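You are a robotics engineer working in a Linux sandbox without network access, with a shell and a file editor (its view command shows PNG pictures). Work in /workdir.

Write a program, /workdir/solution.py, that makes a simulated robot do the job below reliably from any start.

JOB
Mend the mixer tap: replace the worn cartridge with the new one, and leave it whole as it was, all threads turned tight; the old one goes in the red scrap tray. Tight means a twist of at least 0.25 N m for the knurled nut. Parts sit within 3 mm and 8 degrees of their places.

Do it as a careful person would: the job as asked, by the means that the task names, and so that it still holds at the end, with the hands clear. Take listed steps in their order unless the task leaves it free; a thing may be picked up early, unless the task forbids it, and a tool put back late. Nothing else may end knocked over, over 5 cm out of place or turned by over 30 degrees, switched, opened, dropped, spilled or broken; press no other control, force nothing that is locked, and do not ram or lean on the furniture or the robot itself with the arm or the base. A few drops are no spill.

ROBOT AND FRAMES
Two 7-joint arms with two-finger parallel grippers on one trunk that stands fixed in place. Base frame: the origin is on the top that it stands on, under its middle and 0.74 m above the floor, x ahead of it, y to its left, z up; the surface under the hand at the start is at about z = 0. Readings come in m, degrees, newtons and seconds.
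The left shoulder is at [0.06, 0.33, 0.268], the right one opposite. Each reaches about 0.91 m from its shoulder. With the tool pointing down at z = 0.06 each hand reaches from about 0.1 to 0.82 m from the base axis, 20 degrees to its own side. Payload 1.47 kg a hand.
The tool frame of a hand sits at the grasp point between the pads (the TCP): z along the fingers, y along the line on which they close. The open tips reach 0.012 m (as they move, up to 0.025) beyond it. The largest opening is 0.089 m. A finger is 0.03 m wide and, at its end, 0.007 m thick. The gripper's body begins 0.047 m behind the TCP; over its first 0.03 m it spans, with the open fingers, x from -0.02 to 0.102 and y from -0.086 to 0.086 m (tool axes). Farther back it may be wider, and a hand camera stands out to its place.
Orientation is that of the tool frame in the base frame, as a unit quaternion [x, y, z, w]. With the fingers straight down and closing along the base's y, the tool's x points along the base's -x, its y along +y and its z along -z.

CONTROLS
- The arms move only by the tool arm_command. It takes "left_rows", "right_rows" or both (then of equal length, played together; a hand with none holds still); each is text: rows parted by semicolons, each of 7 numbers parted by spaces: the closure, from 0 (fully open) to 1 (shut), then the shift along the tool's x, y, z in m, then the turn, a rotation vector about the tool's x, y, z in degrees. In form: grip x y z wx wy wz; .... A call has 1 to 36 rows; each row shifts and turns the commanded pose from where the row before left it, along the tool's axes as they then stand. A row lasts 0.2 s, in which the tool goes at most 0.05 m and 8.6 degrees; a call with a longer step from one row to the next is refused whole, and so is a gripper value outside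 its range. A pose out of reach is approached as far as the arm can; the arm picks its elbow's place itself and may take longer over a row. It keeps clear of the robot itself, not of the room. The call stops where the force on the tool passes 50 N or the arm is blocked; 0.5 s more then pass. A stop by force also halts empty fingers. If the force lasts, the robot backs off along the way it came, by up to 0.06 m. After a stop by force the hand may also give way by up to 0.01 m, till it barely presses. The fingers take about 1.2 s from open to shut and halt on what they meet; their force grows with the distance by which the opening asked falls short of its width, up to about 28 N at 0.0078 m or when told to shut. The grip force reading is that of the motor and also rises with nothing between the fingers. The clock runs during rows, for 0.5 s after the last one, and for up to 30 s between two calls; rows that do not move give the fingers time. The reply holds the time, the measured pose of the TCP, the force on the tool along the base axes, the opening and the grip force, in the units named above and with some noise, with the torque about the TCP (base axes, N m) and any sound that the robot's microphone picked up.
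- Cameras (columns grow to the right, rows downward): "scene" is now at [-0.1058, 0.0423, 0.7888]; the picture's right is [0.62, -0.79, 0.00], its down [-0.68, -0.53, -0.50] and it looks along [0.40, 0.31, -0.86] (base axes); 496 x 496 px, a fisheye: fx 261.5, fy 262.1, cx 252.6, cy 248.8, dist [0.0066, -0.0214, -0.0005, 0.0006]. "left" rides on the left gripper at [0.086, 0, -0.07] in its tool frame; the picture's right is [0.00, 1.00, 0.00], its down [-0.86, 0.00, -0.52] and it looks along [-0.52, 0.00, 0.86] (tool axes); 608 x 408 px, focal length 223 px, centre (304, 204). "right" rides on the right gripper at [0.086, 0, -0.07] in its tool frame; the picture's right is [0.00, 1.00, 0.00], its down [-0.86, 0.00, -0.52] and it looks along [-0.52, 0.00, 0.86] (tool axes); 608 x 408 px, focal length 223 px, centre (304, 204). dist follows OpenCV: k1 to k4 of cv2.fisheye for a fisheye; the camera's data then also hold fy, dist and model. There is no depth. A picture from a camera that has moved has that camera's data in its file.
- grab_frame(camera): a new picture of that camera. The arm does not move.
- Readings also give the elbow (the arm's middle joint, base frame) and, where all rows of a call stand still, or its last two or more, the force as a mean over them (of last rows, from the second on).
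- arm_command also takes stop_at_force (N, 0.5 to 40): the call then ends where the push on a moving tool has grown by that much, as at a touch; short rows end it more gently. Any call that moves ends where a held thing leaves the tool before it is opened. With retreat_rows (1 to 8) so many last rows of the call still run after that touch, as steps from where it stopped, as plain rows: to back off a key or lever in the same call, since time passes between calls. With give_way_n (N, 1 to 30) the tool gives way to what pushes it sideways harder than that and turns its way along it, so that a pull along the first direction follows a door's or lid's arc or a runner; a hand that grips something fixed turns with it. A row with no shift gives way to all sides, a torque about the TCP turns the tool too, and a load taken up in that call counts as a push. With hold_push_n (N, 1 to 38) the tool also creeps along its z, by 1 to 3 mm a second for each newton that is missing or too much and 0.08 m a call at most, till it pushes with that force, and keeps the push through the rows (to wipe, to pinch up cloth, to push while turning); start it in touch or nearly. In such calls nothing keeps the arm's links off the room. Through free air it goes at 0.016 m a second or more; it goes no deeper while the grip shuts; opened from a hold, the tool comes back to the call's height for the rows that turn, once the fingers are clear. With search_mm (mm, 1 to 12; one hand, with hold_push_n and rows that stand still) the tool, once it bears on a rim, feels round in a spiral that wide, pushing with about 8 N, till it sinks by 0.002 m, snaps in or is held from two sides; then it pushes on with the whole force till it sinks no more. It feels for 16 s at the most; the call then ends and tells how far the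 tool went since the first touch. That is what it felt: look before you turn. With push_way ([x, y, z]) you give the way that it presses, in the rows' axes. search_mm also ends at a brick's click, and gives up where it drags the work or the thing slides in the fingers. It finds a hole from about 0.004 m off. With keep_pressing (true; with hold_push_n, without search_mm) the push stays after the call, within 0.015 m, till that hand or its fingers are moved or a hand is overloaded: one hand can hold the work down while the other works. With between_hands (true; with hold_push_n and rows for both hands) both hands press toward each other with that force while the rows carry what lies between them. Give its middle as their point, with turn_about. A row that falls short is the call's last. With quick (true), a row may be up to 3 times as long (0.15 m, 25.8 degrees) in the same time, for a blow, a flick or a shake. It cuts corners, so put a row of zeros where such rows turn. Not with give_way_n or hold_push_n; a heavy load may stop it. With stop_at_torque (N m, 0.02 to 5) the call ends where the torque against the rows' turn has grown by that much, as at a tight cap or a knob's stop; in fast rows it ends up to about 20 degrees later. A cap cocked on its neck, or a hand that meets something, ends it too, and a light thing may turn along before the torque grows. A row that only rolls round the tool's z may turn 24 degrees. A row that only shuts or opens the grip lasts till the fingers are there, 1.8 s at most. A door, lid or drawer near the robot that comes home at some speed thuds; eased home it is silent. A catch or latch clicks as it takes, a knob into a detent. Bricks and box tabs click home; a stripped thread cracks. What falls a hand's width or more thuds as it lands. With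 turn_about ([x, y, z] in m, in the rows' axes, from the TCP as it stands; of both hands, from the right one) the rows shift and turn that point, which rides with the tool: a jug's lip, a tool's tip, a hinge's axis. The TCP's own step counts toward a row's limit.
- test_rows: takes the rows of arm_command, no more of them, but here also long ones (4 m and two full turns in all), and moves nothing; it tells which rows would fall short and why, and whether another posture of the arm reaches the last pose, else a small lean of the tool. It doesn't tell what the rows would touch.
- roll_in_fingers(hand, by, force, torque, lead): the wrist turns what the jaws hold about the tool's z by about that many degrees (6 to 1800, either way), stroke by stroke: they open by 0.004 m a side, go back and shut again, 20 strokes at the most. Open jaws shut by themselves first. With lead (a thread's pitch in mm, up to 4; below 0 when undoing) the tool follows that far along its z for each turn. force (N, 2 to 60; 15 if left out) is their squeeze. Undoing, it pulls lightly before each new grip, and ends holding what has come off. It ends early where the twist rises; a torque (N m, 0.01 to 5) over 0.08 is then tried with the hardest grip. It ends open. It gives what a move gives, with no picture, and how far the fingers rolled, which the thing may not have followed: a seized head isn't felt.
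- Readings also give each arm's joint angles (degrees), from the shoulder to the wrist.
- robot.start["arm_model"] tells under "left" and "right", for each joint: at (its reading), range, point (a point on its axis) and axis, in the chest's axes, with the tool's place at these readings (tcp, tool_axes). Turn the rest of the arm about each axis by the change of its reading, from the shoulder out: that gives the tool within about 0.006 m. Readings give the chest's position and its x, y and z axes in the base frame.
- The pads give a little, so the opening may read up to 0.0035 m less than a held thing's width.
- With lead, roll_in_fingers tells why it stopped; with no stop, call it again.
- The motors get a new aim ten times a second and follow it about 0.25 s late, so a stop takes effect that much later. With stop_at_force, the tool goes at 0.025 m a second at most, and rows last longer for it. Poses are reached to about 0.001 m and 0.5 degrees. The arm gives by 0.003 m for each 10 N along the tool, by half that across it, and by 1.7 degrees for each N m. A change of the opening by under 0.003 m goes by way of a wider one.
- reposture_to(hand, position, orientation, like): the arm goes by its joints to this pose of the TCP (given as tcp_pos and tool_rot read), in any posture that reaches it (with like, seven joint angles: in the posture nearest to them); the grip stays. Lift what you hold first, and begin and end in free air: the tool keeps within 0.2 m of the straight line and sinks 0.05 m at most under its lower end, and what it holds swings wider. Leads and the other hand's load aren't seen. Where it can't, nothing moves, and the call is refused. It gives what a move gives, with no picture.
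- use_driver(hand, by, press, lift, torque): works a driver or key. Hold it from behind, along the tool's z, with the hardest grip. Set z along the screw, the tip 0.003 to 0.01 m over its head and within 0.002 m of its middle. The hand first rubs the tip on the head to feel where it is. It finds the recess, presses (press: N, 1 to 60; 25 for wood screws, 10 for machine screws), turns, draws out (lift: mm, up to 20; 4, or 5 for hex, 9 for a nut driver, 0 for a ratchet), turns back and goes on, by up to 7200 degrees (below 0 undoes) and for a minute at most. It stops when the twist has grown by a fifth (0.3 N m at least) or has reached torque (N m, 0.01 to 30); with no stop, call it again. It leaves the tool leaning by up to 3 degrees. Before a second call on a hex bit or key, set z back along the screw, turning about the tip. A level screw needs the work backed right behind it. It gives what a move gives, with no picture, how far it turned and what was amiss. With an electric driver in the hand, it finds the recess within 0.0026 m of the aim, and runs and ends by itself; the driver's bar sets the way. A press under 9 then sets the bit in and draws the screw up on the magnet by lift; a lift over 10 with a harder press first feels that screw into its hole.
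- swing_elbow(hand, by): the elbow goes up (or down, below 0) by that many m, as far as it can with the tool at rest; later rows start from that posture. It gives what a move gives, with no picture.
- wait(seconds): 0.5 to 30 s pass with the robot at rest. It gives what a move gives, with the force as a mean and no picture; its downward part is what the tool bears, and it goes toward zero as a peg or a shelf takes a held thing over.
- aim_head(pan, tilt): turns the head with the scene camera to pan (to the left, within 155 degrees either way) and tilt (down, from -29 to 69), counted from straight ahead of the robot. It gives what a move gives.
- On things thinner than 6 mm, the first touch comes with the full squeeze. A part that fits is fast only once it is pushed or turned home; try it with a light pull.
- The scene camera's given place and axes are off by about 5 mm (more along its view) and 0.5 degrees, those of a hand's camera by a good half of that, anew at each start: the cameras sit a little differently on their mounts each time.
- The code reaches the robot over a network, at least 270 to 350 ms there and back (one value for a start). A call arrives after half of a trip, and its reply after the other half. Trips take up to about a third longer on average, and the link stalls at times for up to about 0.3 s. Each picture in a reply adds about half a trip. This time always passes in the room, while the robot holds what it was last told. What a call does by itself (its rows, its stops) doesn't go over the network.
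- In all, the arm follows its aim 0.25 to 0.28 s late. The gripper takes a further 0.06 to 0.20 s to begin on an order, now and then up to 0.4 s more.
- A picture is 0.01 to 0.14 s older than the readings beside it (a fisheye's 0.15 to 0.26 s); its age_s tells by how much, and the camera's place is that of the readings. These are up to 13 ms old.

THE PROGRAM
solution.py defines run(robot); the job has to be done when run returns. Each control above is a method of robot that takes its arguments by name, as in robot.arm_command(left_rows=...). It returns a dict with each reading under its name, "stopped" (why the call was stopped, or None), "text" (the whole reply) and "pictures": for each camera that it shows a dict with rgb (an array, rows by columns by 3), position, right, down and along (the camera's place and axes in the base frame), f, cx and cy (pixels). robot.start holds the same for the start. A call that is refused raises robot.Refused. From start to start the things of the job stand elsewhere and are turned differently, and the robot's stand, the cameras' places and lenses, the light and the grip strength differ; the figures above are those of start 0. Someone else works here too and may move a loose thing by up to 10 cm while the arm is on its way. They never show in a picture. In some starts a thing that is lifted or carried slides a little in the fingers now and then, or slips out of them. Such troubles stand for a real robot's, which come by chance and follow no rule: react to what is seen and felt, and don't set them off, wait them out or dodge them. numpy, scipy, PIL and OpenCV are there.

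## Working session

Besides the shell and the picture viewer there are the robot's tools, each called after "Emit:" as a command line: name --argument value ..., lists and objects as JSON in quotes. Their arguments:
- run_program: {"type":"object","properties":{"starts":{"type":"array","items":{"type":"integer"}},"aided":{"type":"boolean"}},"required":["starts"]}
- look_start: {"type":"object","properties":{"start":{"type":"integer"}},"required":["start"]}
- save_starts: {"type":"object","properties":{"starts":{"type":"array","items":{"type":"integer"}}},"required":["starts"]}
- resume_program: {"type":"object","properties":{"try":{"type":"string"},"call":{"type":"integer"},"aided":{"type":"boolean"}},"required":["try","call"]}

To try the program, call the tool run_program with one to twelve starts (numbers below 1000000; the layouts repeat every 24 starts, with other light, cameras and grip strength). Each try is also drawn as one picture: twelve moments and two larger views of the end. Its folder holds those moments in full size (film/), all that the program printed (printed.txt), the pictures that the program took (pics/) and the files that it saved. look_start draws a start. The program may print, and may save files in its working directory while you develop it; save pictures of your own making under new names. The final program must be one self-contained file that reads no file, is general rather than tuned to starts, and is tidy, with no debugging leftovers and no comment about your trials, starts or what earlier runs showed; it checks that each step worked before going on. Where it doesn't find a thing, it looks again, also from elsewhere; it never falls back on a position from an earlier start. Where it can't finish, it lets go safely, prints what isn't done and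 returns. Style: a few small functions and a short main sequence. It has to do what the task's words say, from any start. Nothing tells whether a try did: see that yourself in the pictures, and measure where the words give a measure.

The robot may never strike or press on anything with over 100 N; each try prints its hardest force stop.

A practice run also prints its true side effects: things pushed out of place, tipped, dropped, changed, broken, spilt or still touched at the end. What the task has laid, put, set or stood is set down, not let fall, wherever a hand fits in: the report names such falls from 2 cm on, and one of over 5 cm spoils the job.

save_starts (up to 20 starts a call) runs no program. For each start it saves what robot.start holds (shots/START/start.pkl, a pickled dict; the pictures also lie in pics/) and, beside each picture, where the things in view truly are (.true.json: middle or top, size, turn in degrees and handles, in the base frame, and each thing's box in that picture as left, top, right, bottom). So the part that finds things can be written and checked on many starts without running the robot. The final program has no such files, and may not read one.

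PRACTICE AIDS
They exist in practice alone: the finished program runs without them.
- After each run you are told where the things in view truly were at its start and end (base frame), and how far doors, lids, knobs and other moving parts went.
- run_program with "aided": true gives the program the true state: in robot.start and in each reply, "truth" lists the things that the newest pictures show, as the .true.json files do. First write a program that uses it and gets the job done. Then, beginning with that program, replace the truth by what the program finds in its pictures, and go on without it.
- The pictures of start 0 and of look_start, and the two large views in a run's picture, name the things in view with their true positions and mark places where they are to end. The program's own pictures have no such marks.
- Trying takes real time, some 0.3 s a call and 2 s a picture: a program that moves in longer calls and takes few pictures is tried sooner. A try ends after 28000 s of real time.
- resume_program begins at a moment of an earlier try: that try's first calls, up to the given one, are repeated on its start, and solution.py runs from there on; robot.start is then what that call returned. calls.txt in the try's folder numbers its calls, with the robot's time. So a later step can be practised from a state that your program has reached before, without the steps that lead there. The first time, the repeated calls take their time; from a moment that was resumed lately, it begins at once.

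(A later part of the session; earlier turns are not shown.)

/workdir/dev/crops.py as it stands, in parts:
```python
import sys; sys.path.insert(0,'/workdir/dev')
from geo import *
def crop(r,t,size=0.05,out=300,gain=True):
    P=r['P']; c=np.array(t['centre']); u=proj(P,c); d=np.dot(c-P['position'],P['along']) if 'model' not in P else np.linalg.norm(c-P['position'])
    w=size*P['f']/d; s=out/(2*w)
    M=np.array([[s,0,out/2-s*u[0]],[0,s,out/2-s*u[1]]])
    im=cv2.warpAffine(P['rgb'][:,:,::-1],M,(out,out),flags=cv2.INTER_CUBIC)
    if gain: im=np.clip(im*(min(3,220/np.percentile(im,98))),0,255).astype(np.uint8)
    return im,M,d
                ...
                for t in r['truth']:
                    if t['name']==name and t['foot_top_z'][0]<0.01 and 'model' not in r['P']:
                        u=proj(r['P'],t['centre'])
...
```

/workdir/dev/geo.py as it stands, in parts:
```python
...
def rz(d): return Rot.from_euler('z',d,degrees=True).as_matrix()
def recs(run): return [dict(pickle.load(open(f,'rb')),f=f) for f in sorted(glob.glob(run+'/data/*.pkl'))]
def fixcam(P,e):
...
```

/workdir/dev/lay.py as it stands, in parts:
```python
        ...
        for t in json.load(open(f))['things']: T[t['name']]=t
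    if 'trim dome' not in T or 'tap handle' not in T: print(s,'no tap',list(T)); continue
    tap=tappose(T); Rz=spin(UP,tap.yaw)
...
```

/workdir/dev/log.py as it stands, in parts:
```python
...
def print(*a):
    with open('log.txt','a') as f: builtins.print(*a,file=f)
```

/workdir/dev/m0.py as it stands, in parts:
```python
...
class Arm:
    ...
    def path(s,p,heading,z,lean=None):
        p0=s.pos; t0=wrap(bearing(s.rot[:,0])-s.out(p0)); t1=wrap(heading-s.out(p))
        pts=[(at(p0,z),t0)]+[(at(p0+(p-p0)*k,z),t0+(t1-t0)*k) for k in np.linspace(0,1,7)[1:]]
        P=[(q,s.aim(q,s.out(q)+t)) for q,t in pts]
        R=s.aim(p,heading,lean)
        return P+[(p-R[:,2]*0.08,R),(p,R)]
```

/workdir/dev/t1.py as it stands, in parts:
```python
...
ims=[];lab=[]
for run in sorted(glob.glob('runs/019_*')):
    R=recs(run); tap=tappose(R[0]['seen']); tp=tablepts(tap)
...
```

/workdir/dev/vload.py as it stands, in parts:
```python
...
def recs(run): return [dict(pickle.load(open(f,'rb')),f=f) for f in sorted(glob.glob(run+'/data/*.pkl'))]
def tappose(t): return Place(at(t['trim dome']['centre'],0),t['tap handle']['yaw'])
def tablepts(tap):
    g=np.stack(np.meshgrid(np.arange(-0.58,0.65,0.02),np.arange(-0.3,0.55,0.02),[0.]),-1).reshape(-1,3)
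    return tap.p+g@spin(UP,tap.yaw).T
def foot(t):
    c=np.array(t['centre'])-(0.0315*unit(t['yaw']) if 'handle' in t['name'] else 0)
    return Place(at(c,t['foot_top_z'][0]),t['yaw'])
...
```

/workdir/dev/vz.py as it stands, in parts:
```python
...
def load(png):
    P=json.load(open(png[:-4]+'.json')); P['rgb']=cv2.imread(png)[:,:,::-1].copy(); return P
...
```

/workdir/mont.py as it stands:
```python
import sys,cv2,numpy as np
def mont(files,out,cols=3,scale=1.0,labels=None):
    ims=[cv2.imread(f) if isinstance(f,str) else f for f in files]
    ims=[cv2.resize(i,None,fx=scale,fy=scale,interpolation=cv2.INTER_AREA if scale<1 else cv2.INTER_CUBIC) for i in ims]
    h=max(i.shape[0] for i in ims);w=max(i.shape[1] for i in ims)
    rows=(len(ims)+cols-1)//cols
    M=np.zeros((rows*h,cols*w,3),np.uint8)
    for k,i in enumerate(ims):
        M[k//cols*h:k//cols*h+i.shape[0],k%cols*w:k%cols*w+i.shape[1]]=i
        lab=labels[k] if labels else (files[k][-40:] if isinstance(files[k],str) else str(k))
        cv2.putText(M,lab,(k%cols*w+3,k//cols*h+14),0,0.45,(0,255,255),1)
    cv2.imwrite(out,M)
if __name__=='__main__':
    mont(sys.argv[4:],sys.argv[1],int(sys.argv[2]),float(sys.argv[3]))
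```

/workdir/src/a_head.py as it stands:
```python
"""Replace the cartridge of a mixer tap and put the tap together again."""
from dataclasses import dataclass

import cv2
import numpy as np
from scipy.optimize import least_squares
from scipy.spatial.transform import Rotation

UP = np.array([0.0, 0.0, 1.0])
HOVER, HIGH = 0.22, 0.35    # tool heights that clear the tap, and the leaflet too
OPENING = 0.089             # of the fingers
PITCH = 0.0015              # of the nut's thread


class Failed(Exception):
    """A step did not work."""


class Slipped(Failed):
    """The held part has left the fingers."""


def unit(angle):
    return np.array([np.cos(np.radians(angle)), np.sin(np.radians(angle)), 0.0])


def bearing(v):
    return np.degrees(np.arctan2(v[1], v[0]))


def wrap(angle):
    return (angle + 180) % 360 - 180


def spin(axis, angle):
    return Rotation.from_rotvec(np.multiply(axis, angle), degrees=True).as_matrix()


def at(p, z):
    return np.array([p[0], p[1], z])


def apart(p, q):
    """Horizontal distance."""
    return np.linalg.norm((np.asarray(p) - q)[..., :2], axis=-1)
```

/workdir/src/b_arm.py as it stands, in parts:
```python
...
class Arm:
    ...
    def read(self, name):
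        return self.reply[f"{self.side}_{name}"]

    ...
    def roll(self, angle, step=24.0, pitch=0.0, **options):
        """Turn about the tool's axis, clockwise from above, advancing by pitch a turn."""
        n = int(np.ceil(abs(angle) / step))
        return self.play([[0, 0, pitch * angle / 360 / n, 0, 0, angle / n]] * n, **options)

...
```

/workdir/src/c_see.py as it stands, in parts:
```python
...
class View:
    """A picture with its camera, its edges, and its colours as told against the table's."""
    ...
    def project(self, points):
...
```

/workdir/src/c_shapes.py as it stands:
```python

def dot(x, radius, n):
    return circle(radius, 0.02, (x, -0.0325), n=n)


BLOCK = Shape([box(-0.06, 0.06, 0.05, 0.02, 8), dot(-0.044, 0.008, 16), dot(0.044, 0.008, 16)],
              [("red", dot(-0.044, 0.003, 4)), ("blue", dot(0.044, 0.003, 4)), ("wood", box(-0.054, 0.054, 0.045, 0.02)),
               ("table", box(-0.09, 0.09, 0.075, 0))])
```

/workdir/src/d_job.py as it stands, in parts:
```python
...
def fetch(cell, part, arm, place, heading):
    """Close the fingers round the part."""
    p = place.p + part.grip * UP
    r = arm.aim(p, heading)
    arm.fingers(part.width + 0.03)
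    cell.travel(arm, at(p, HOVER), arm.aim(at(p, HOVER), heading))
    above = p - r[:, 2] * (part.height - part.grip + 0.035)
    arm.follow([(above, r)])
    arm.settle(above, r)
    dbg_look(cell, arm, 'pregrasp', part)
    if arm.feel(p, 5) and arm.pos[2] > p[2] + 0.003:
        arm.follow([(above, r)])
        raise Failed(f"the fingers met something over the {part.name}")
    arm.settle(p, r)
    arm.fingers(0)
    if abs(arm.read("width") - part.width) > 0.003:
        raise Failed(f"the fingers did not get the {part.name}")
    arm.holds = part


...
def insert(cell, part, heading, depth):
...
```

View /workdir/v/m.png

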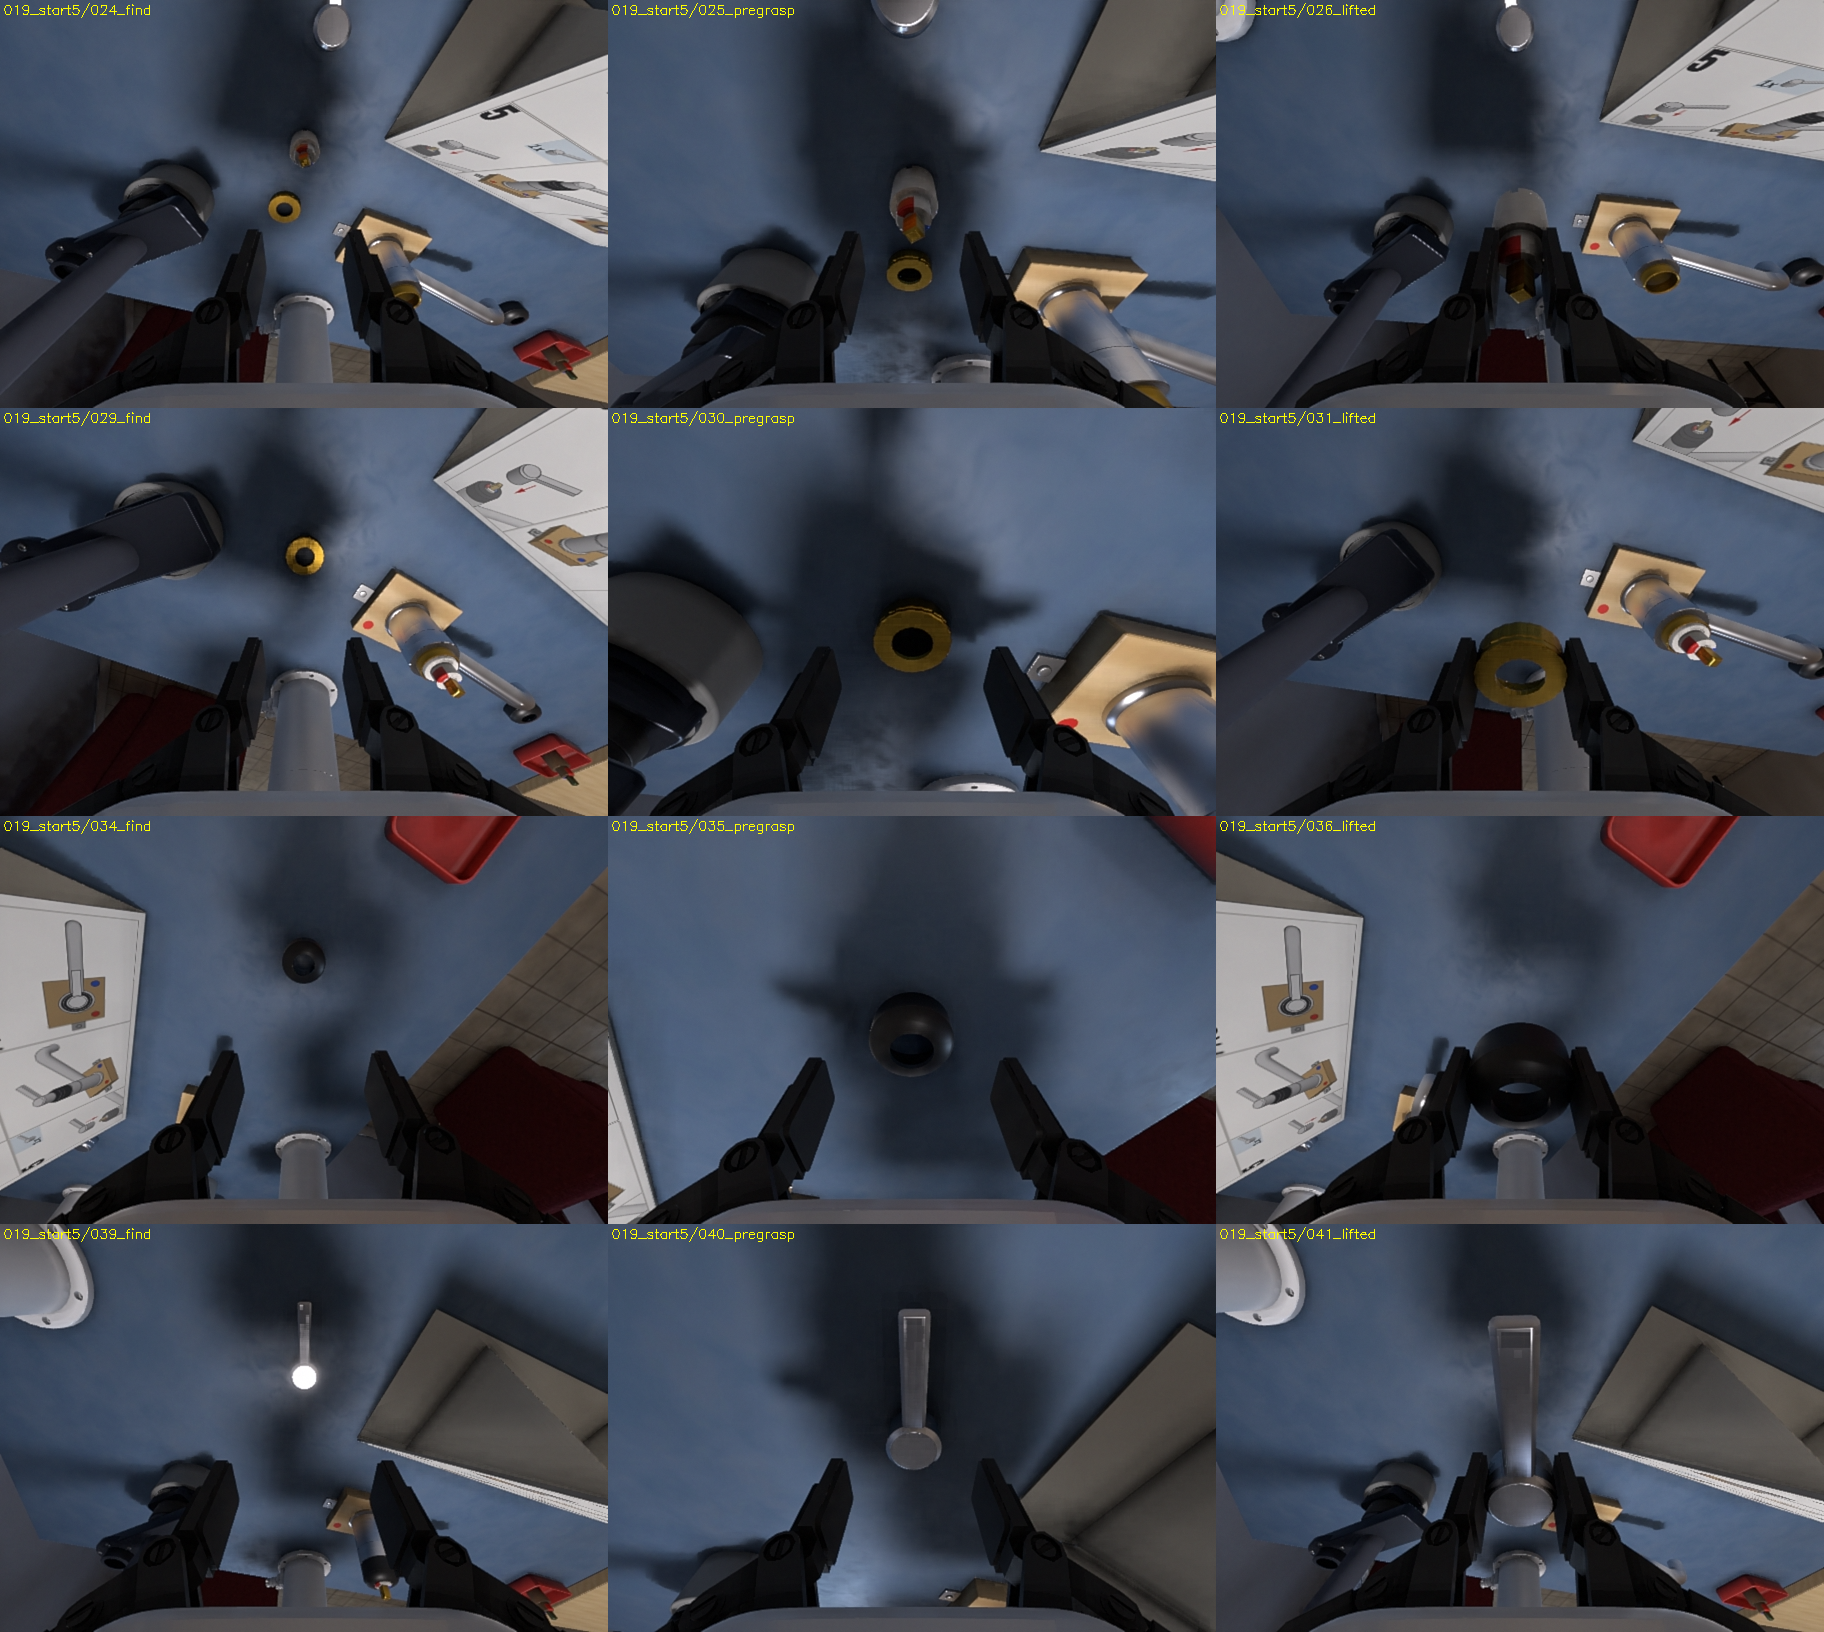

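```bash
cd /workdir && cat > dev/cr2.py <<'E'
from vload import *
ims=[];lab=[]
def crop(r,name,w=0.055,out=380):
    t=[t for n,t in r['seen'].items() if name in n][0]; pl=foot(t)
    v=View(r['P'],tablepts(tappose(recs(r['f'].split('/data')[0])[0]['seen'])))
    u=v.project(pl.p+[0,0,0.035]); d=(pl.p+[0,0,.035]-v.eye)@v.axes[:,2]; s=out/(2*w*223/d)
    M=np.array([[s,0,out/2-s*u[0]],[0,s,out/2-s*u[1]]])
    im=cv2.warpAffine(r['P']['rgb'][:,:,::-1],M,(out,out),flags=cv2.INTER_CUBIC)
    ims.append(np.clip(im*(min(3.5,230/(1+np.percentile(im,99)))),0,255).astype(np.uint8)); lab.append(r['f'][9:-4].replace('/data','')+' %.0f'%wrap(t['yaw']-bearing(r['rot'][:,0])))
for s,k,n in [(5,24,'new'),(5,25,'new'),(5,26,'new'),(5,28,'new'),(2,23,'new'),(2,24,'new'),(23,23,'new'),(23,24,'new'),(5,20,'worn'),(5,21,'worn'),(5,23,'worn'),(2,19,'worn'),(2,22,'worn'),(23,20,'worn'),(23,22,'worn')]:
    crop(recs(f'runs/019_start{s}')[k-1],n)
mont(ims,'v/m.png',5,1,lab)
E
python3 dev/cr2.py
```

```text
(no output)
```

View /workdir/v/m.png

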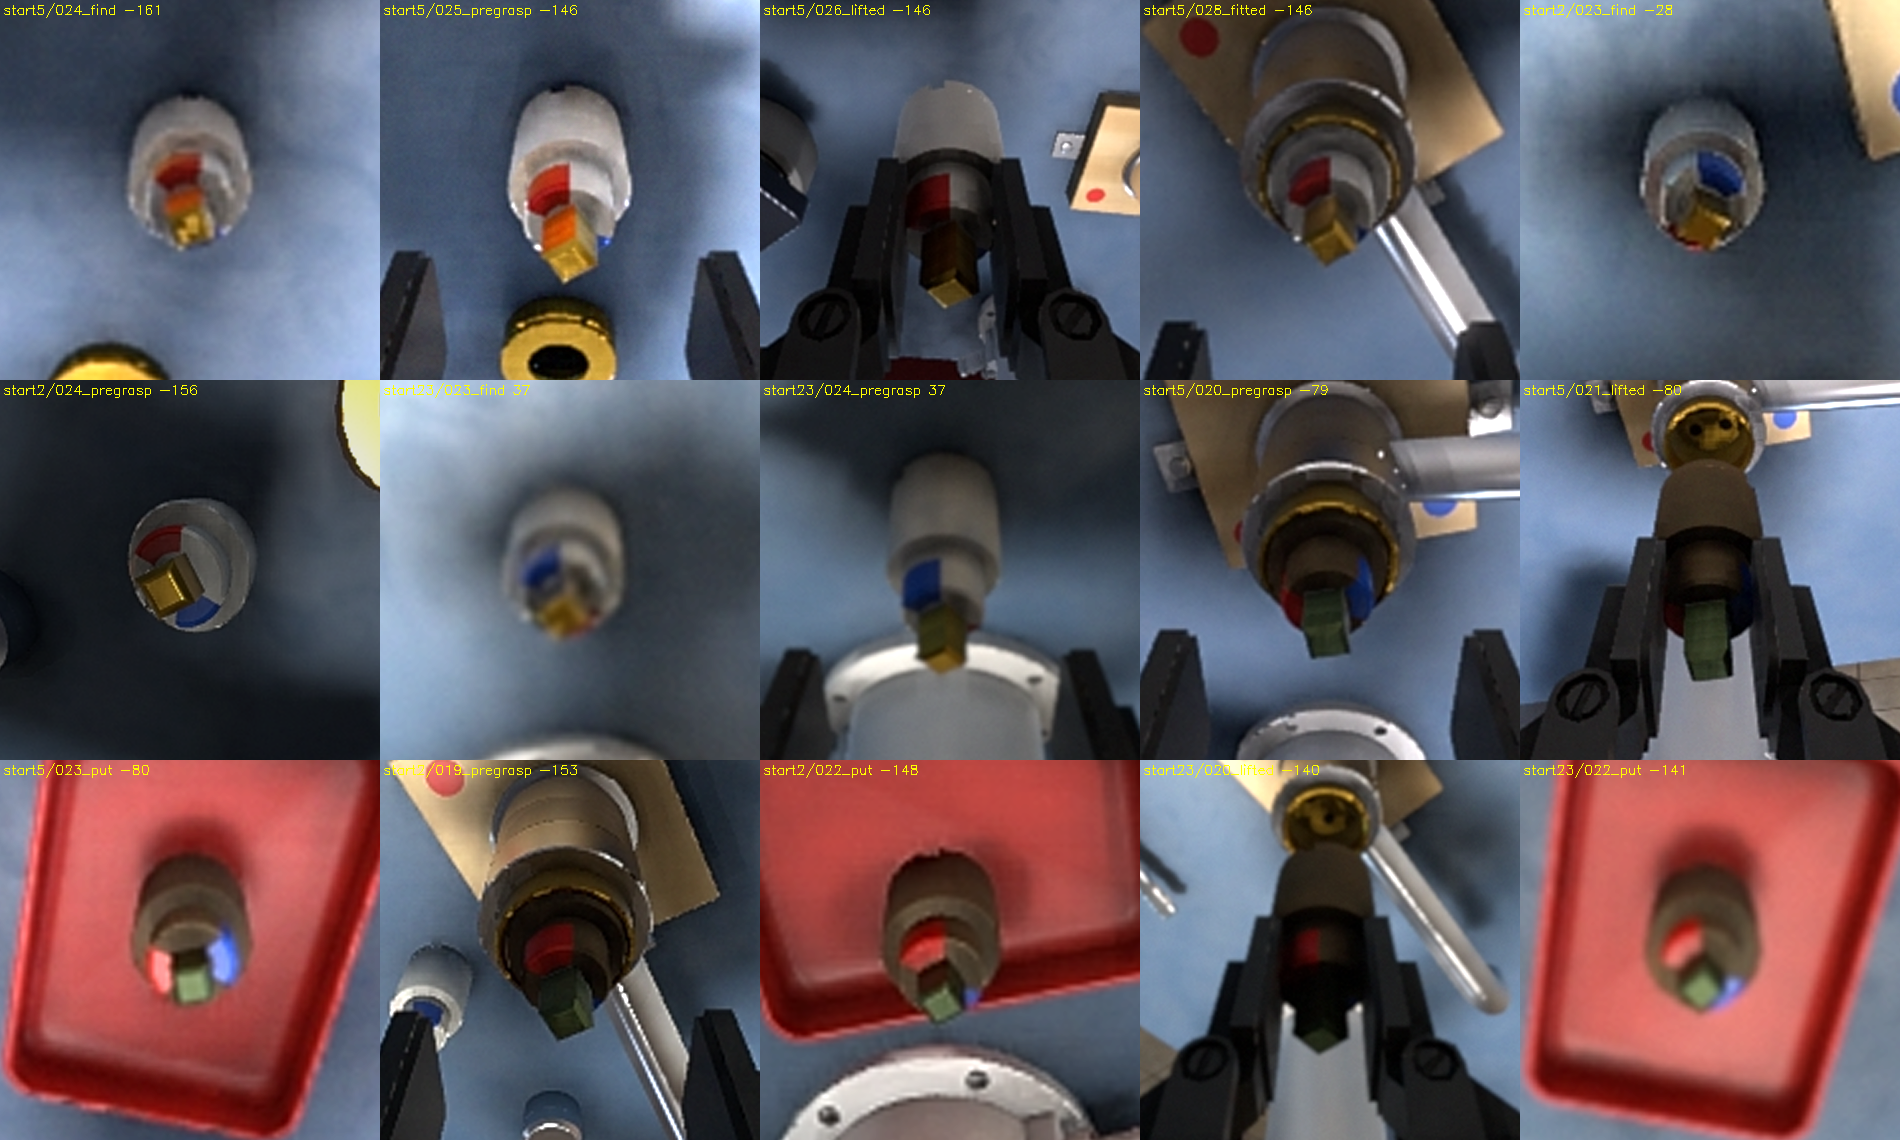

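```bash
cd /workdir && cp src/c_see.py dev/old_c_see.py && cat > src/c_see.py <<'E'

# ---------------------------------------------------------------- seeing

@dataclass(frozen=True, eq=False)
class Shape:
    """The look of a thing: convex pieces, each a colour (or None) and its corners. The first gives the main colour."""
    pieces: list
    turns: int = 1          # how many turns about the vertical a search has to try
    ground: str = "table"   # the colour around it


@dataclass
class Place:
    """Where a thing is: the middle of its foot, its turn, and how well which shape matched a picture there."""
    p: np.ndarray
    yaw: float = 0.0
    shape: Shape = None
    score: float = 0.0

    def put(self, points):
        return self.p + points @ spin(UP, self.yaw).T


def ramp(x, zero, one):
    return np.clip((x - zero) / (one - zero), 0, 1)


def blur(image, sigma):
    return cv2.GaussianBlur(image, (0, 0), sigma)


def edges(image):
    """The strength of the image's edges, and their doubled direction as a vector of that length."""
    gy, gx = np.gradient(image, axis=(0, 1))
    strength = np.sqrt((gx * gx + gy * gy).sum(2, keepdims=True)) + 1e-6
    return strength, np.dstack([(gx * gx - gy * gy).sum(2), 2 * (gx * gy).sum(2)]) / strength


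def summit(scores):
    """The column and row of the highest score, to a fraction of a pixel."""
    row, column = np.unravel_index(scores.argmax(), scores.shape)
    padded = np.pad(scores, 1, "reflect")
    triples = padded[row + 1, column:column + 3], padded[row:row + 3, column + 1]
    return np.add((column, row), [(c - a) / (4 * b - 2 * a - 2 * c + 1e-9) for a, b, c in triples])


class View:
    """A picture with its camera, its edges, and its colours as told against those at some points of the table."""

    def __init__(self, picture, table, mount):
        self.picture = picture
        self.remount(mount)
        rgb = blur(picture["rgb"].astype(np.float32), 0.7)
        strength, direction = edges(rgb / (blur(rgb.mean(2), 8)[..., None] + 15))
        self.edges = direction / (strength + 0.06)
        log = np.log(rgb + 5)
        samples = self.sample(log, table[:, None])[:, 0]
        samples = samples[samples.min(1) > 2.5] if samples.min(1).max() > 2.5 else log.reshape(-1, 3)
        bluer = samples[np.argsort(samples[:, 0] - samples[:, 2])[:len(samples) // 2 + 1]]
        red, green, blue = np.moveaxis(log - np.median(bluer, 0), 2, 0)
        self.warm, self.tint, self.light = warm, tint, light = red - blue, green - (red + blue) / 2, (red + green + blue) / 3
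        plain = ramp(abs(tint), 0.3, 0.15)
        self.colours = {
            "table": ramp(warm, 0.45, 0.2) * ramp(warm, -0.5, -0.3) * plain,
            "grey": ramp(warm, 0.2, 0.4) * ramp(warm, 1.2, 0.9) * plain,
            "black": ramp(warm, 1.2, 0.9) * plain * ramp(light, -0.2, -0.6),
            "wood": ramp(warm, 0.7, 1.0) * ramp(warm, 2.2, 1.8) * ramp(tint, -0.15, -0.05),
            "brass": ramp(warm, 0.8, 1.3) * ramp(tint, 0.05, 0.2),
            "red": ramp(warm, 0.6, 1.0) * ramp(tint, -0.05, -0.2),
            "blue": ramp(warm, 0.1, -0.2) * ramp(tint, 0.0, -0.1),
        }

    def remount(self, mount):
        """Correct the camera's given pose by a shift and a turn in its own axes."""
        axes = np.column_stack([self.picture[k] for k in ("right", "down", "along")])
        self.eye = self.picture["position"] + axes @ mount[:3]
        self.axes = axes @ Rotation.from_rotvec(mount[3:]).as_matrix()

    def project(self, points):
        camera = self.picture
        d = (points - self.eye) @ self.axes
        if camera.get("model") == "fisheye":
            r = np.hypot(d[..., :1], d[..., 1:2]) + 1e-9
            angle = np.arctan2(r, d[..., 2:])
            scale = angle * np.polyval([*camera["dist"][::-1], 1], np.minimum(angle, 1.2)**2) / r
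        else:
            scale = 1 / np.maximum(d[..., 2:], 1e-4)
        return d[..., :2] * scale * [camera["f"], camera.get("fy", camera["f"])] + [camera["cx"], camera["cy"]]

    def sample(self, image, points):
        """The image's values at a grid of points in space; zero outside the picture."""
        return cv2.remap(image, self.project(points).astype(np.float32), None, cv2.INTER_LINEAR)

    def sketch(self, place):
        """Draw the shape at its place: the drawing's corner in the picture, its pieces' colours, and their masks."""
        pieces = sorted(((colour, place.put(corners)) for colour, corners in place.shape.pieces),
                        key=lambda piece: (piece[1][:, 2].max(), -np.linalg.norm(piece[1].mean(0) - self.eye)))
        outlines = [np.clip(self.project(corners), -100, 700) for _, corners in pieces]
        corner = np.floor(np.concatenate(outlines).min(0)).astype(int) - 5
        size = np.ceil(np.concatenate(outlines).max(0)).astype(int) + 6 - corner
        zoom = int(np.clip(250 / size.max(), 1, 4))
        canvas = np.zeros(size[::-1] * zoom, np.uint8)
        for k, outline in enumerate(outlines, 1):
            hull = cv2.convexHull(np.int32(((outline - corner + 0.5) * zoom - 0.5) * 16))
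            cv2.fillConvexPoly(canvas, hull, k, shift=4)
        masks = [cv2.resize(np.float32(canvas == k), size, interpolation=cv2.INTER_AREA) for k in range(len(pieces) + 1)]
        return corner, [place.shape.ground] + [colour for colour, _ in pieces], np.dstack(masks)

    def match(self, place, slack, soft=0.6):
        """Slide the shape from its place by up to slack pixels to where it fits best; the score is 1 at most."""
        corner, colours, masks = self.sketch(place)

        def slide(image, weights):
            shift = np.column_stack([np.eye(2), slack - corner])
            window = cv2.warpAffine(image, shift, np.add(masks.shape[1::-1], 2 * slack), flags=cv2.INTER_NEAREST)
            return cv2.matchTemplate(window, weights, cv2.TM_CCORR)

        strength, direction = edges(masks)
        scores = np.maximum(slide(self.edges, blur(direction, soft) / (strength.sum() + 1)), 0)
        masks[..., 0] *= blur(masks[..., 0], 2.5) < 0.95
        wanted = set(colours) - {None}
        for name in wanted:
            mask = masks[..., [colour == name for colour in colours]].sum(2)
            scores *= ((slide(self.colours[name], mask) + 2) / (mask.sum() + 2) * 0.8 + 0.2)**(2 / len(wanted))
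        middle = place.p + place.shape.pieces[0][1][:, 2].max() * UP
        pixels_per_metre = (self.project(middle + 1e-4 * np.eye(3)[:2]) - self.project(middle)).T / 1e-4
        shift = np.linalg.lstsq(pixels_per_metre, summit(scores) - slack)[0]
        return replace(place, p=place.p + at(shift, 0), score=float(scores.max()))

    def refine(self, place):
        """Improve a rough match, turning it by ever smaller steps."""
        step = 180 / place.shape.turns
        for _ in range(5 if place.shape.turns > 1 else 2):
            yaws = place.yaw + step * np.array([-1, 0, 1] if place.shape.turns > 1 else [0])
            place, step = best(self.match(replace(place, yaw=yaw), 4) for yaw in yaws), step / 2
        return place

    def fit(self, shape, p, slack):
        """The best match of the shape within about slack metres of p."""
        pixels = int(slack * self.picture["f"] / np.linalg.norm(p - self.eye)) + 2
        rough = [self.match(Place(p, yaw, shape), pixels, 1.5) for yaw in np.arange(shape.turns) * 360 / shape.turns]
        return best(self.refine(place) for place in sorted(rough, key=lambda place: -place.score)[:2])

    def search(self, shape, region, tries=4):
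        """Match the shape at the cells of the region that show most of its colour, with the table around."""
        colour, corners = shape.pieces[0]
        points, size = GRID + corners.mean(0) * UP, np.ptp(corners[:, 1]) / CELL
        own, around = (self.sample(self.colours[name], points) for name in (colour, "table"))
        promise = blur(own, size / 3) * blur(around, size) * region
        found = []
        while len(found) < tries and promise.max() > 0.03:
            p = GRID.reshape(-1, 3)[promise.argmax()]
            found.append(self.fit(shape, p, 0.6 * size * CELL))
            promise[apart(GRID, p) < 0.8 * size * CELL] = 0
        return found


def best(places):
    return max(places, key=lambda place: place.score, default=Place(np.zeros(3)))
E
cat > src/c_shapes.py <<'E'


def circle(radius, centre=(0, 0), arc=(0, 360)):
    return np.array([at(centre, 0) + radius * unit(a) for a in np.linspace(*arc, 25)])


def oblong(x0, x1, y):
    return np.array([[x0, -y, 0], [x1, -y, 0], [x1, y, 0], [x0, y, 0]])


def face(colour, outline, z):
    return [(colour, outline + (z + 1e-4) * UP)]


def prism(colour, outline, z0, z1):
    return [(colour, np.concatenate([outline + z0 * UP, outline + z1 * UP]))]


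def solid(colour, outline, z0, z1):
    """A prism whose top stands out against its sides."""
    return prism(colour, outline, z0, z1) + face(colour, outline, z1)


def rod(colour, radius, *points):
    """A bent rod through points in the plane y = 0."""
    ball = np.concatenate([circle(radius), circle(radius)[:, [2, 1, 0]]])
    return [(colour, np.concatenate([ball + (x0, 0, z0), ball + (x1, 0, z1)])) for (x0, z0), (x1, z1) in zip(points, points[1:])]


def cartridge(colour, stem, body=0.037, neck=0.049):
    pieces = solid(colour, circle(0.0175), 0, body) + solid(stem, oblong(-0.005, 0.005, 0.005), neck, 0.069)
    for shade, arc in ("blue", (-35, 35)), (colour, (35, 145)), ("red", (145, 215)), (colour, (215, 325)):
        pieces += prism(shade, np.concatenate([circle(0.012, arc=arc), circle(0.005, arc=arc)]), body, neck)
    return pieces


DOTS = {"red": (-0.044, -0.0325), "blue": (0.044, -0.0325)}
TAP = Shape(solid("wood", oblong(-0.06, 0.06, 0.05), 0, 0.02) + prism(None, circle(0.027), 0.02, 0.125)
            + rod(None, 0.012, (0.03, 0.055), (0.15, 0.095), (0.18, 0.08))
            + [piece for colour, p in DOTS.items() for piece in face(colour, circle(0.008, p), 0.0201)], 36)
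TRAY = Shape(solid("red", oblong(-0.065, 0.065, 0.05), 0, 0.03), 24)
HANDLE = Shape(prism("grey", circle(0.018), 0, 0.02) + face("grey", circle(0.0155), 0.022)
               + [("grey", np.concatenate([oblong(0.012, 0.013, 0.0055) + 0.016 * UP, oblong(0.08, 0.081, 0.0055) + 0.031 * UP]))], 36)
DOME = Shape([("black", np.concatenate([circle(r) + z * UP for r, z in ((0.027, 0), (0.027, 0.017), (0.022, 0.024), (0.0135, 0.028))]))]
             + face(None, circle(0.0135), 0.028))
NUT = Shape(solid("brass", circle(0.024), 0, 0.016) + face(None, circle(0.0125), 0.0161))
NEW = Shape(cartridge("grey", "brass"), 18)
WORN = Shape(cartridge("wood", None), 18)
E
sed -i 's/from dataclasses import dataclass/from dataclasses import dataclass, replace/' src/a_head.py
python3 - <<'E'
s=open('/workdir/src/a_head.py').read()
s=s.replace('''PITCH = 0.0015              # of the nut's thread
''','''PITCH = 0.0015              # of the nut's thread
CELL = 0.006                # of the grid that maps the table
GRID = np.stack(np.meshgrid(np.arange(-0.5, 1.1, CELL), np.arange(-1, 1, CELL), 0.0, indexing="ij"), -1)[:, :, 0]
''')
open('/workdir/src/a_head.py','w').write(s)
E
cat > dev/vload.py <<'E'
import sys,pickle,glob,os,json,time
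sys.path.insert(0,'/workdir'); sys.path.insert(0,'/workdir/dev')
from mont import mont
for f in ('a_head','c_see','c_shapes'): exec(open('/workdir/src/%s.py'%f).read())
np.set_printoptions(suppress=True, linewidth=200, precision=4)
def recs(run): return [dict(pickle.load(open(f,'rb')),f=f) for f in sorted(glob.glob(run+'/data/*.pkl'))]
def tappose(t): return Place(at(t['trim dome']['centre'],0),t['tap handle']['yaw'],TAP)
def tablepts(tap):
    g=np.stack(np.meshgrid(np.arange(-0.58,0.65,0.02),np.arange(-0.3,0.55,0.02),[0.]),-1).reshape(-1,3)
    return tap.put(g)
def shape_of(name):
    for k,s in (('handle',HANDLE),('dome',DOME),('nut',NUT),('new',NEW),('worn',WORN)):
        if k in name: return getattr(s,'upright',s)
def foot(t):
    c=np.array(t['centre'])-(0.0315*unit(t['yaw']) if 'handle' in t['name'] else 0)
    return Place(at(c,t['foot_top_z'][0]),t['yaw'],shape_of(t['name']))
def overlay(v,pl,size=0.05,out=300,draw=True):
    u=v.project(pl.p+[0,0,0.02]); d=np.linalg.norm(pl.p-v.eye); w=size*v.picture['f']/d; s=out/(2*w)
    M=np.array([[s,0,out/2-s*u[0]],[0,s,out/2-s*u[1]]])
    im=cv2.warpAffine(v.picture['rgb'][:,:,::-1],M,(out,out),flags=cv2.INTER_CUBIC)
    im=np.clip(im*(min(3,220/(1+np.percentile(im,98)))),0,255).astype(np.uint8)
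    if draw and pl.shape:
        pieces = sorted((pl.put(c) for _, c in pl.shape.pieces), key=lambda c: (c[:, 2].max(), -np.linalg.norm(c.mean(0) - v.eye)))
        cv=np.zeros((out,out),np.uint8)
        for k,c in enumerate(pieces,1): cv2.fillConvexPoly(cv,cv2.convexHull(np.int32(np.clip(v.project(c)*s+M[:,2],-2000,2000)*16)),k,shift=4)
        e=(cv!=np.roll(cv,1,0))|(cv!=np.roll(cv,1,1)); yy,xx=np.mgrid[:out,:out]
        im[e&((xx+yy)%4<2)]=(0,255,0)
    return im
def dotpos(v,tap,colour):
    sh=Shape(face(colour,circle(0.008),0.02),1,'wood')
    q=v.refine(v.match(Place(tap.put(at(DOTS[colour],0)),0,sh),10,1.0))
    return q
_M={}
def true_mount(run,side):
    if (run,side) not in _M:
        R=recs(run); tap=tappose(R[0]['seen']); tp=tablepts(tap); obs=[]
        for r in R:
            if r['tag']=='survey' or r['side']!=side: continue
            v=View(r['P'],tp,np.zeros(6))
            for c in DOTS:
                X=tap.put(at(DOTS[c],0.02)); u=v.project(X)
                if not(20<u[0]<588 and 20<u[1]<380): continue
                q=dotpos(v,tap,c)
                if q.score>0.45: obs.append((v,X,v.project(q.p+0.02*UP),q.score))
        def res(x):
            o=[x/[.003,.003,.005,.006,.006,.006]*0.2]
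            for v,X,u,_ in obs: v.remount(x); o.append(v.project(X)-u)
            return np.concatenate(o)
        s=least_squares(res,np.zeros(6),loss='soft_l1',f_scale=0.4,x_scale=1e-3)
        print(run,side,len(obs),np.round(s.x[:3]*1e3,1),np.round(np.degrees(s.x[3:]),2),'res',np.percentile(np.abs(s.fun),[50,90]).round(2),'score',np.percentile([o[3] for o in obs],[0,50]).round(2))
        _M[run,side]=s.x
    return _M[run,side]
E
cat > dev/t2.py <<'E'
from vload import *
ims=[];lab=[]
for run in sorted(glob.glob('runs/019_*')):
    R=recs(run); tap=tappose(R[0]['seen']); tp=tablepts(tap)
    for r in R[3:]:
        if r['tag'] not in ('find','pregrasp','put'): continue
        t=[t for t in r['truth'] if r['part'] in t['name']]
        if not t or t[0]['foot_top_z'][0]>0.002: continue
        pl=foot(t[0]); v=View(r['P'],tp,true_mount(run,r['side'])); t0=time.time()
        F=sorted(v.search(pl.shape,apart(GRID,pl.p)<0.3),key=lambda p:-p.score); q=best(F)
        print(r['f'][9:],r['part'],np.round((q.p-pl.p)[:2]*1e3,1),round(wrap(q.yaw-pl.yaw),1),[round(f.score,2) for f in F],'%.1fs'%(time.time()-t0))
        ims.append(overlay(v,q if q.shape else pl,0.09 if pl.shape is HANDLE else 0.045,310)); lab.append(r['f'][9:-4].replace('/data',''))
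mont(ims,'v/m.png',6,1,lab)
E
python3 dev/t2.py
```

```text
Traceback (most recent call last):
  File "/workdir/dev/t2.py", line 9, in <module>
    pl=foot(t[0]); v=View(r['P'],tp,true_mount(run,r['side'])); t0=time.time()
                                    ~~~~~~~~~~^^^^^^^^^^^^^^^
  File "/workdir/dev/vload.py", line 50, in true_mount
    print(run,side,len(obs),np.round(s.x[:3]*1e3,1),np.round(np.degrees(s.x[3:]),2),'res',np.percentile(np.abs(s.fun),[50,90]).round(2),'score',np.percentile([o[3] for o in obs],[0,50]).round(2))
                                                                                                                                                ~~~~~~~~~~~~~^^^^^^^^^^^^^^^^^^^^^^^^^^^^
IndexError: index -1 is out of bounds for axis 0 with size 0
```

```bash
cd /workdir && cat > dev/t3.py <<'E'
from vload import *
run='runs/019_start5'
R=recs(run); tap=tappose(R[0]['seen']); tp=tablepts(tap); ims=[];lab=[]
for r in R[3:12]:
    v=View(r['P'],tp,np.zeros(6))
    for c in DOTS:
        q=dotpos(v,tap,c); u=v.project(q.p+0.02*UP).astype(int)
        if 0<u[0]<608 and 0<u[1]<408: print(r['f'],c,q.p-tap.put(at(DOTS[c],0)),round(q.score,2),v.warm[u[1],u[0]],v.tint[u[1],u[0]])
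        ims.append(overlay(v,q,0.02,200)); lab.append('%.2f'%q.score)
mont(ims,'v/m.png',6,1,lab)
E
python3 dev/t3.py
```

```text
runs/019_start5/data/004_calib.pkl red [-0.0002  0.0011  0.    ] 0.02 0.35520792 -0.07382679
runs/019_start5/data/004_calib.pkl blue [-0.0003 -0.0001  0.    ] 0.11 -0.45817447 -0.12995946
runs/019_start5/data/005_calib.pkl red [-0.0012  0.0011  0.    ] 0.24 1.1630912 -0.35772085
runs/019_start5/data/005_calib.pkl blue [0.001  0.0141 0.    ] 0.01 -0.12260389 -0.010870695
runs/019_start5/data/006_calib.pkl red [-0.0001 -0.001   0.    ] 0.08 1.2920804 -0.46873903
runs/019_start5/data/006_calib.pkl blue [ 0.0005 -0.0005  0.    ] 0.15 -0.21047974 -0.13243484
runs/019_start5/data/007_pregrasp.pkl red [ 0.0007 -0.0038  0.    ] 0.02 0.17179418 0.009193063
runs/019_start5/data/007_pregrasp.pkl blue [ 0.0005 -0.0004  0.    ] 0.15 -0.20085287 -0.13440728
runs/019_start5/data/008_lifted.pkl red [ 0.0017 -0.0049  0.    ] 0.01 0.16840363 0.0033314228
runs/019_start5/data/008_lifted.pkl blue [-0.0005 -0.0014  0.    ] 0.08 -0.20308208 -0.14299154
runs/019_start5/data/009_carried.pkl red [-0.0017  0.0001  0.    ] 0.13 1.3773818 -0.3999908
runs/019_start5/data/009_carried.pkl blue [0.0183 0.0298 0.    ] 0.03 0.29029107 0.08437538
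runs/019_start5/data/010_put.pkl red [-0.0008 -0.0005  0.    ] 0.26 1.3319988 -0.36883354
runs/019_start5/data/010_put.pkl blue [ 0.0011 -0.038   0.    ] 0.01 0.13143444 -0.0161407
runs/019_start5/data/011_pregrasp.pkl red [-0.0009  0.0128  0.    ] 0.03 0.86881876 0.06583786
runs/019_start5/data/011_pregrasp.pkl blue [-0.0003 -0.0003  0.    ] 0.03 0.23070145 -0.033852577
runs/019_start5/data/012_lifted.pkl red [-0.0036  0.0063  0.    ] 0.07 1.6559627 -0.39719117
runs/019_start5/data/012_lifted.pkl blue [-0.0003  0.      0.    ] 0.09 -0.38482618 -0.1456325
```

View /workdir/v/m.png

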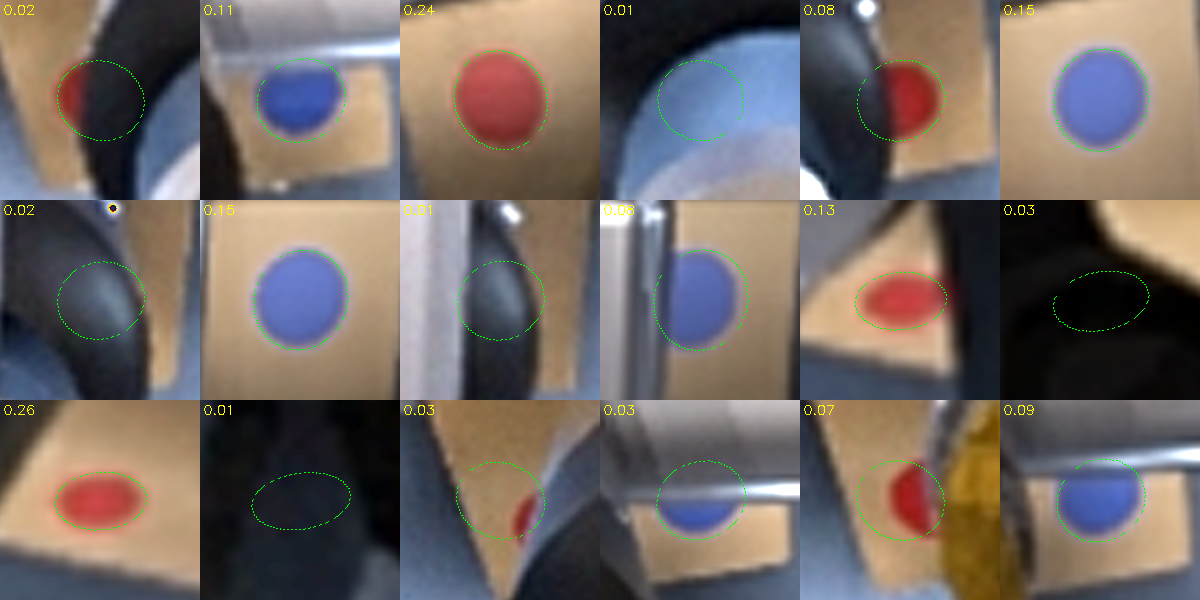

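```bash
cd /workdir && cat > dev/t4.py <<'E'
from vload import *
import collections
S=collections.defaultdict(list)
for run in sorted(sum([glob.glob(a) for a in sys.argv[1:]],[])):
    R=recs(run); tap=tappose(R[0]['seen']); tp=tablepts(tap)
    for r in R[3:]:
        v=View(r['P'],tp,np.zeros(6)); F=np.dstack([v.warm,v.tint,v.light])
        def add(name,pl,only=None):
            u=v.project(pl.p)
            if not(30<u[0]<578 and 30<u[1]<(225 if 150<u[0]<460 else 300)): return
            c,cols,m=v.sketch(pl)
            if c.min()<0: return
            W=F[c[1]:c[1]+m.shape[0],c[0]:c[0]+m.shape[1]]
            if W.shape[:2]!=m.shape[:2]: return
            for col in set(cols):
                k=cv2.erode(m[...,[x==col for x in cols]].sum(2),np.ones((2,2)))>0.95
                if k.sum()>4 and (not only or col in only): S[name if col!='table' else '',col].append(np.median(W[k],0))
        add('tap',tap,['wood','red','blue'])
        for t in r['truth']:
            if shape_of(t['name']) and t['foot_top_z'][0]<0.006: add(t['name'],foot(t))
            if t['name']=='scrap': add('tray',Place(at(t['top'],0),t['yaw'],TRAY),['red'])
for k,a in sorted(S.items(),key=str):
    a=np.array(a); print('%-28s'%str(k),len(a),*[np.percentile(a[:,i],[3,15,50,85,97]).round(2) for i in range(3)])
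E
python3 dev/t4.py 'runs/019_*'
```

```text
('', 'table')                95 [-0.    0.02  0.07  0.15  0.36] [-0.07 -0.01 -0.   -0.    0.  ] [-0.94 -0.65 -0.04  0.07  0.17]
('knurled nut', 'brass')     16 [1.05 1.22 1.52 1.68 1.75] [0.18 0.21 0.33 0.38 0.41] [-0.96 -0.76 -0.36 -0.14  0.33]
('knurled nut', None)        16 [0.16 0.18 0.35 1.32 1.42] [-0.03 -0.01  0.    0.3   0.42] [-2.49 -2.12 -1.1  -0.47 -0.34]
('new cartridge', 'blue')    34 [-0.72 -0.6  -0.31  0.02  0.29] [-0.13 -0.13 -0.09 -0.07 -0.05] [-1.   -0.69 -0.2   0.07  0.44]
('new cartridge', 'brass')   40 [0.35 0.79 1.1  1.36 1.58] [-0.01  0.06  0.17  0.23  0.27] [-1.13 -0.69 -0.22  0.07  0.42]
('new cartridge', 'grey')    40 [0.3  0.33 0.43 0.47 0.49] [-0.01 -0.    0.    0.01  0.01] [-0.55 -0.26  0.11  0.42  0.53]
('new cartridge', 'red')     21 [0.11 0.41 0.97 1.54 1.8 ] [-0.44 -0.43 -0.24 -0.    0.01] [-1.1  -0.88 -0.15  0.37  0.53]
('tap handle', 'grey')       19 [0.27 0.3  0.36 0.42 0.45] [-0.02 -0.02 -0.01 -0.    0.  ] [-0.39 -0.28 -0.15  0.12  0.51]
('tap', 'blue')              21 [-0.54 -0.37 -0.15  0.05  0.21] [-0.14 -0.14 -0.13 -0.1  -0.09] [-0.72 -0.52 -0.08  0.35  0.44]
('tap', 'red')               40 [0.96 1.05 1.2  1.65 1.69] [-0.54 -0.51 -0.32 -0.22 -0.15] [-1.22 -1.17  0.06  0.31  0.5 ]
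('tap', 'wood')              45 [0.74 0.78 0.82 0.9  0.91] [0.05 0.05 0.06 0.06 0.07] [-0.58 -0.57 -0.35  0.4   0.53]
('tray', 'red')              8 [1.09 1.14 1.3  1.59 1.61] [-0.52 -0.51 -0.4  -0.34 -0.32] [-0.77 -0.74 -0.26 -0.09 -0.07]
('trim dome', 'black')       17 [0.27 0.27 0.36 0.39 0.41] [-0.03 -0.02 -0.01 -0.01 -0.01] [-1.56 -1.23 -1.05 -0.74 -0.52]
('trim dome', None)          17 [-0.1  -0.01  0.11  0.16  0.26] [-0.06 -0.03 -0.02 -0.01 -0.01] [-2.39 -2.28 -1.5  -1.15 -0.85]
('worn cartridge', 'blue')   1 [-0.25 -0.25 -0.25 -0.25 -0.25] [-0.14 -0.14 -0.14 -0.14 -0.14] [0.2 0.2 0.2 0.2 0.2]
('worn cartridge', 'red')    3 [1.04 1.07 1.17 1.44 1.53] [-0.45 -0.41 -0.29 -0.28 -0.28] [-0.28 -0.27 -0.25  0.09  0.2 ]
('worn cartridge', 'wood')   3 [0.85 0.86 0.9  1.06 1.11] [-0.03 -0.03 -0.03 -0.01  0.  ] [-0.73 -0.72 -0.68 -0.64 -0.62]
('worn cartridge', None)     3 [0.59 0.6  0.65 0.69 0.7 ] [0.09 0.1  0.1  0.17 0.19] [-0.43 -0.41 -0.36 -0.25 -0.22]
```

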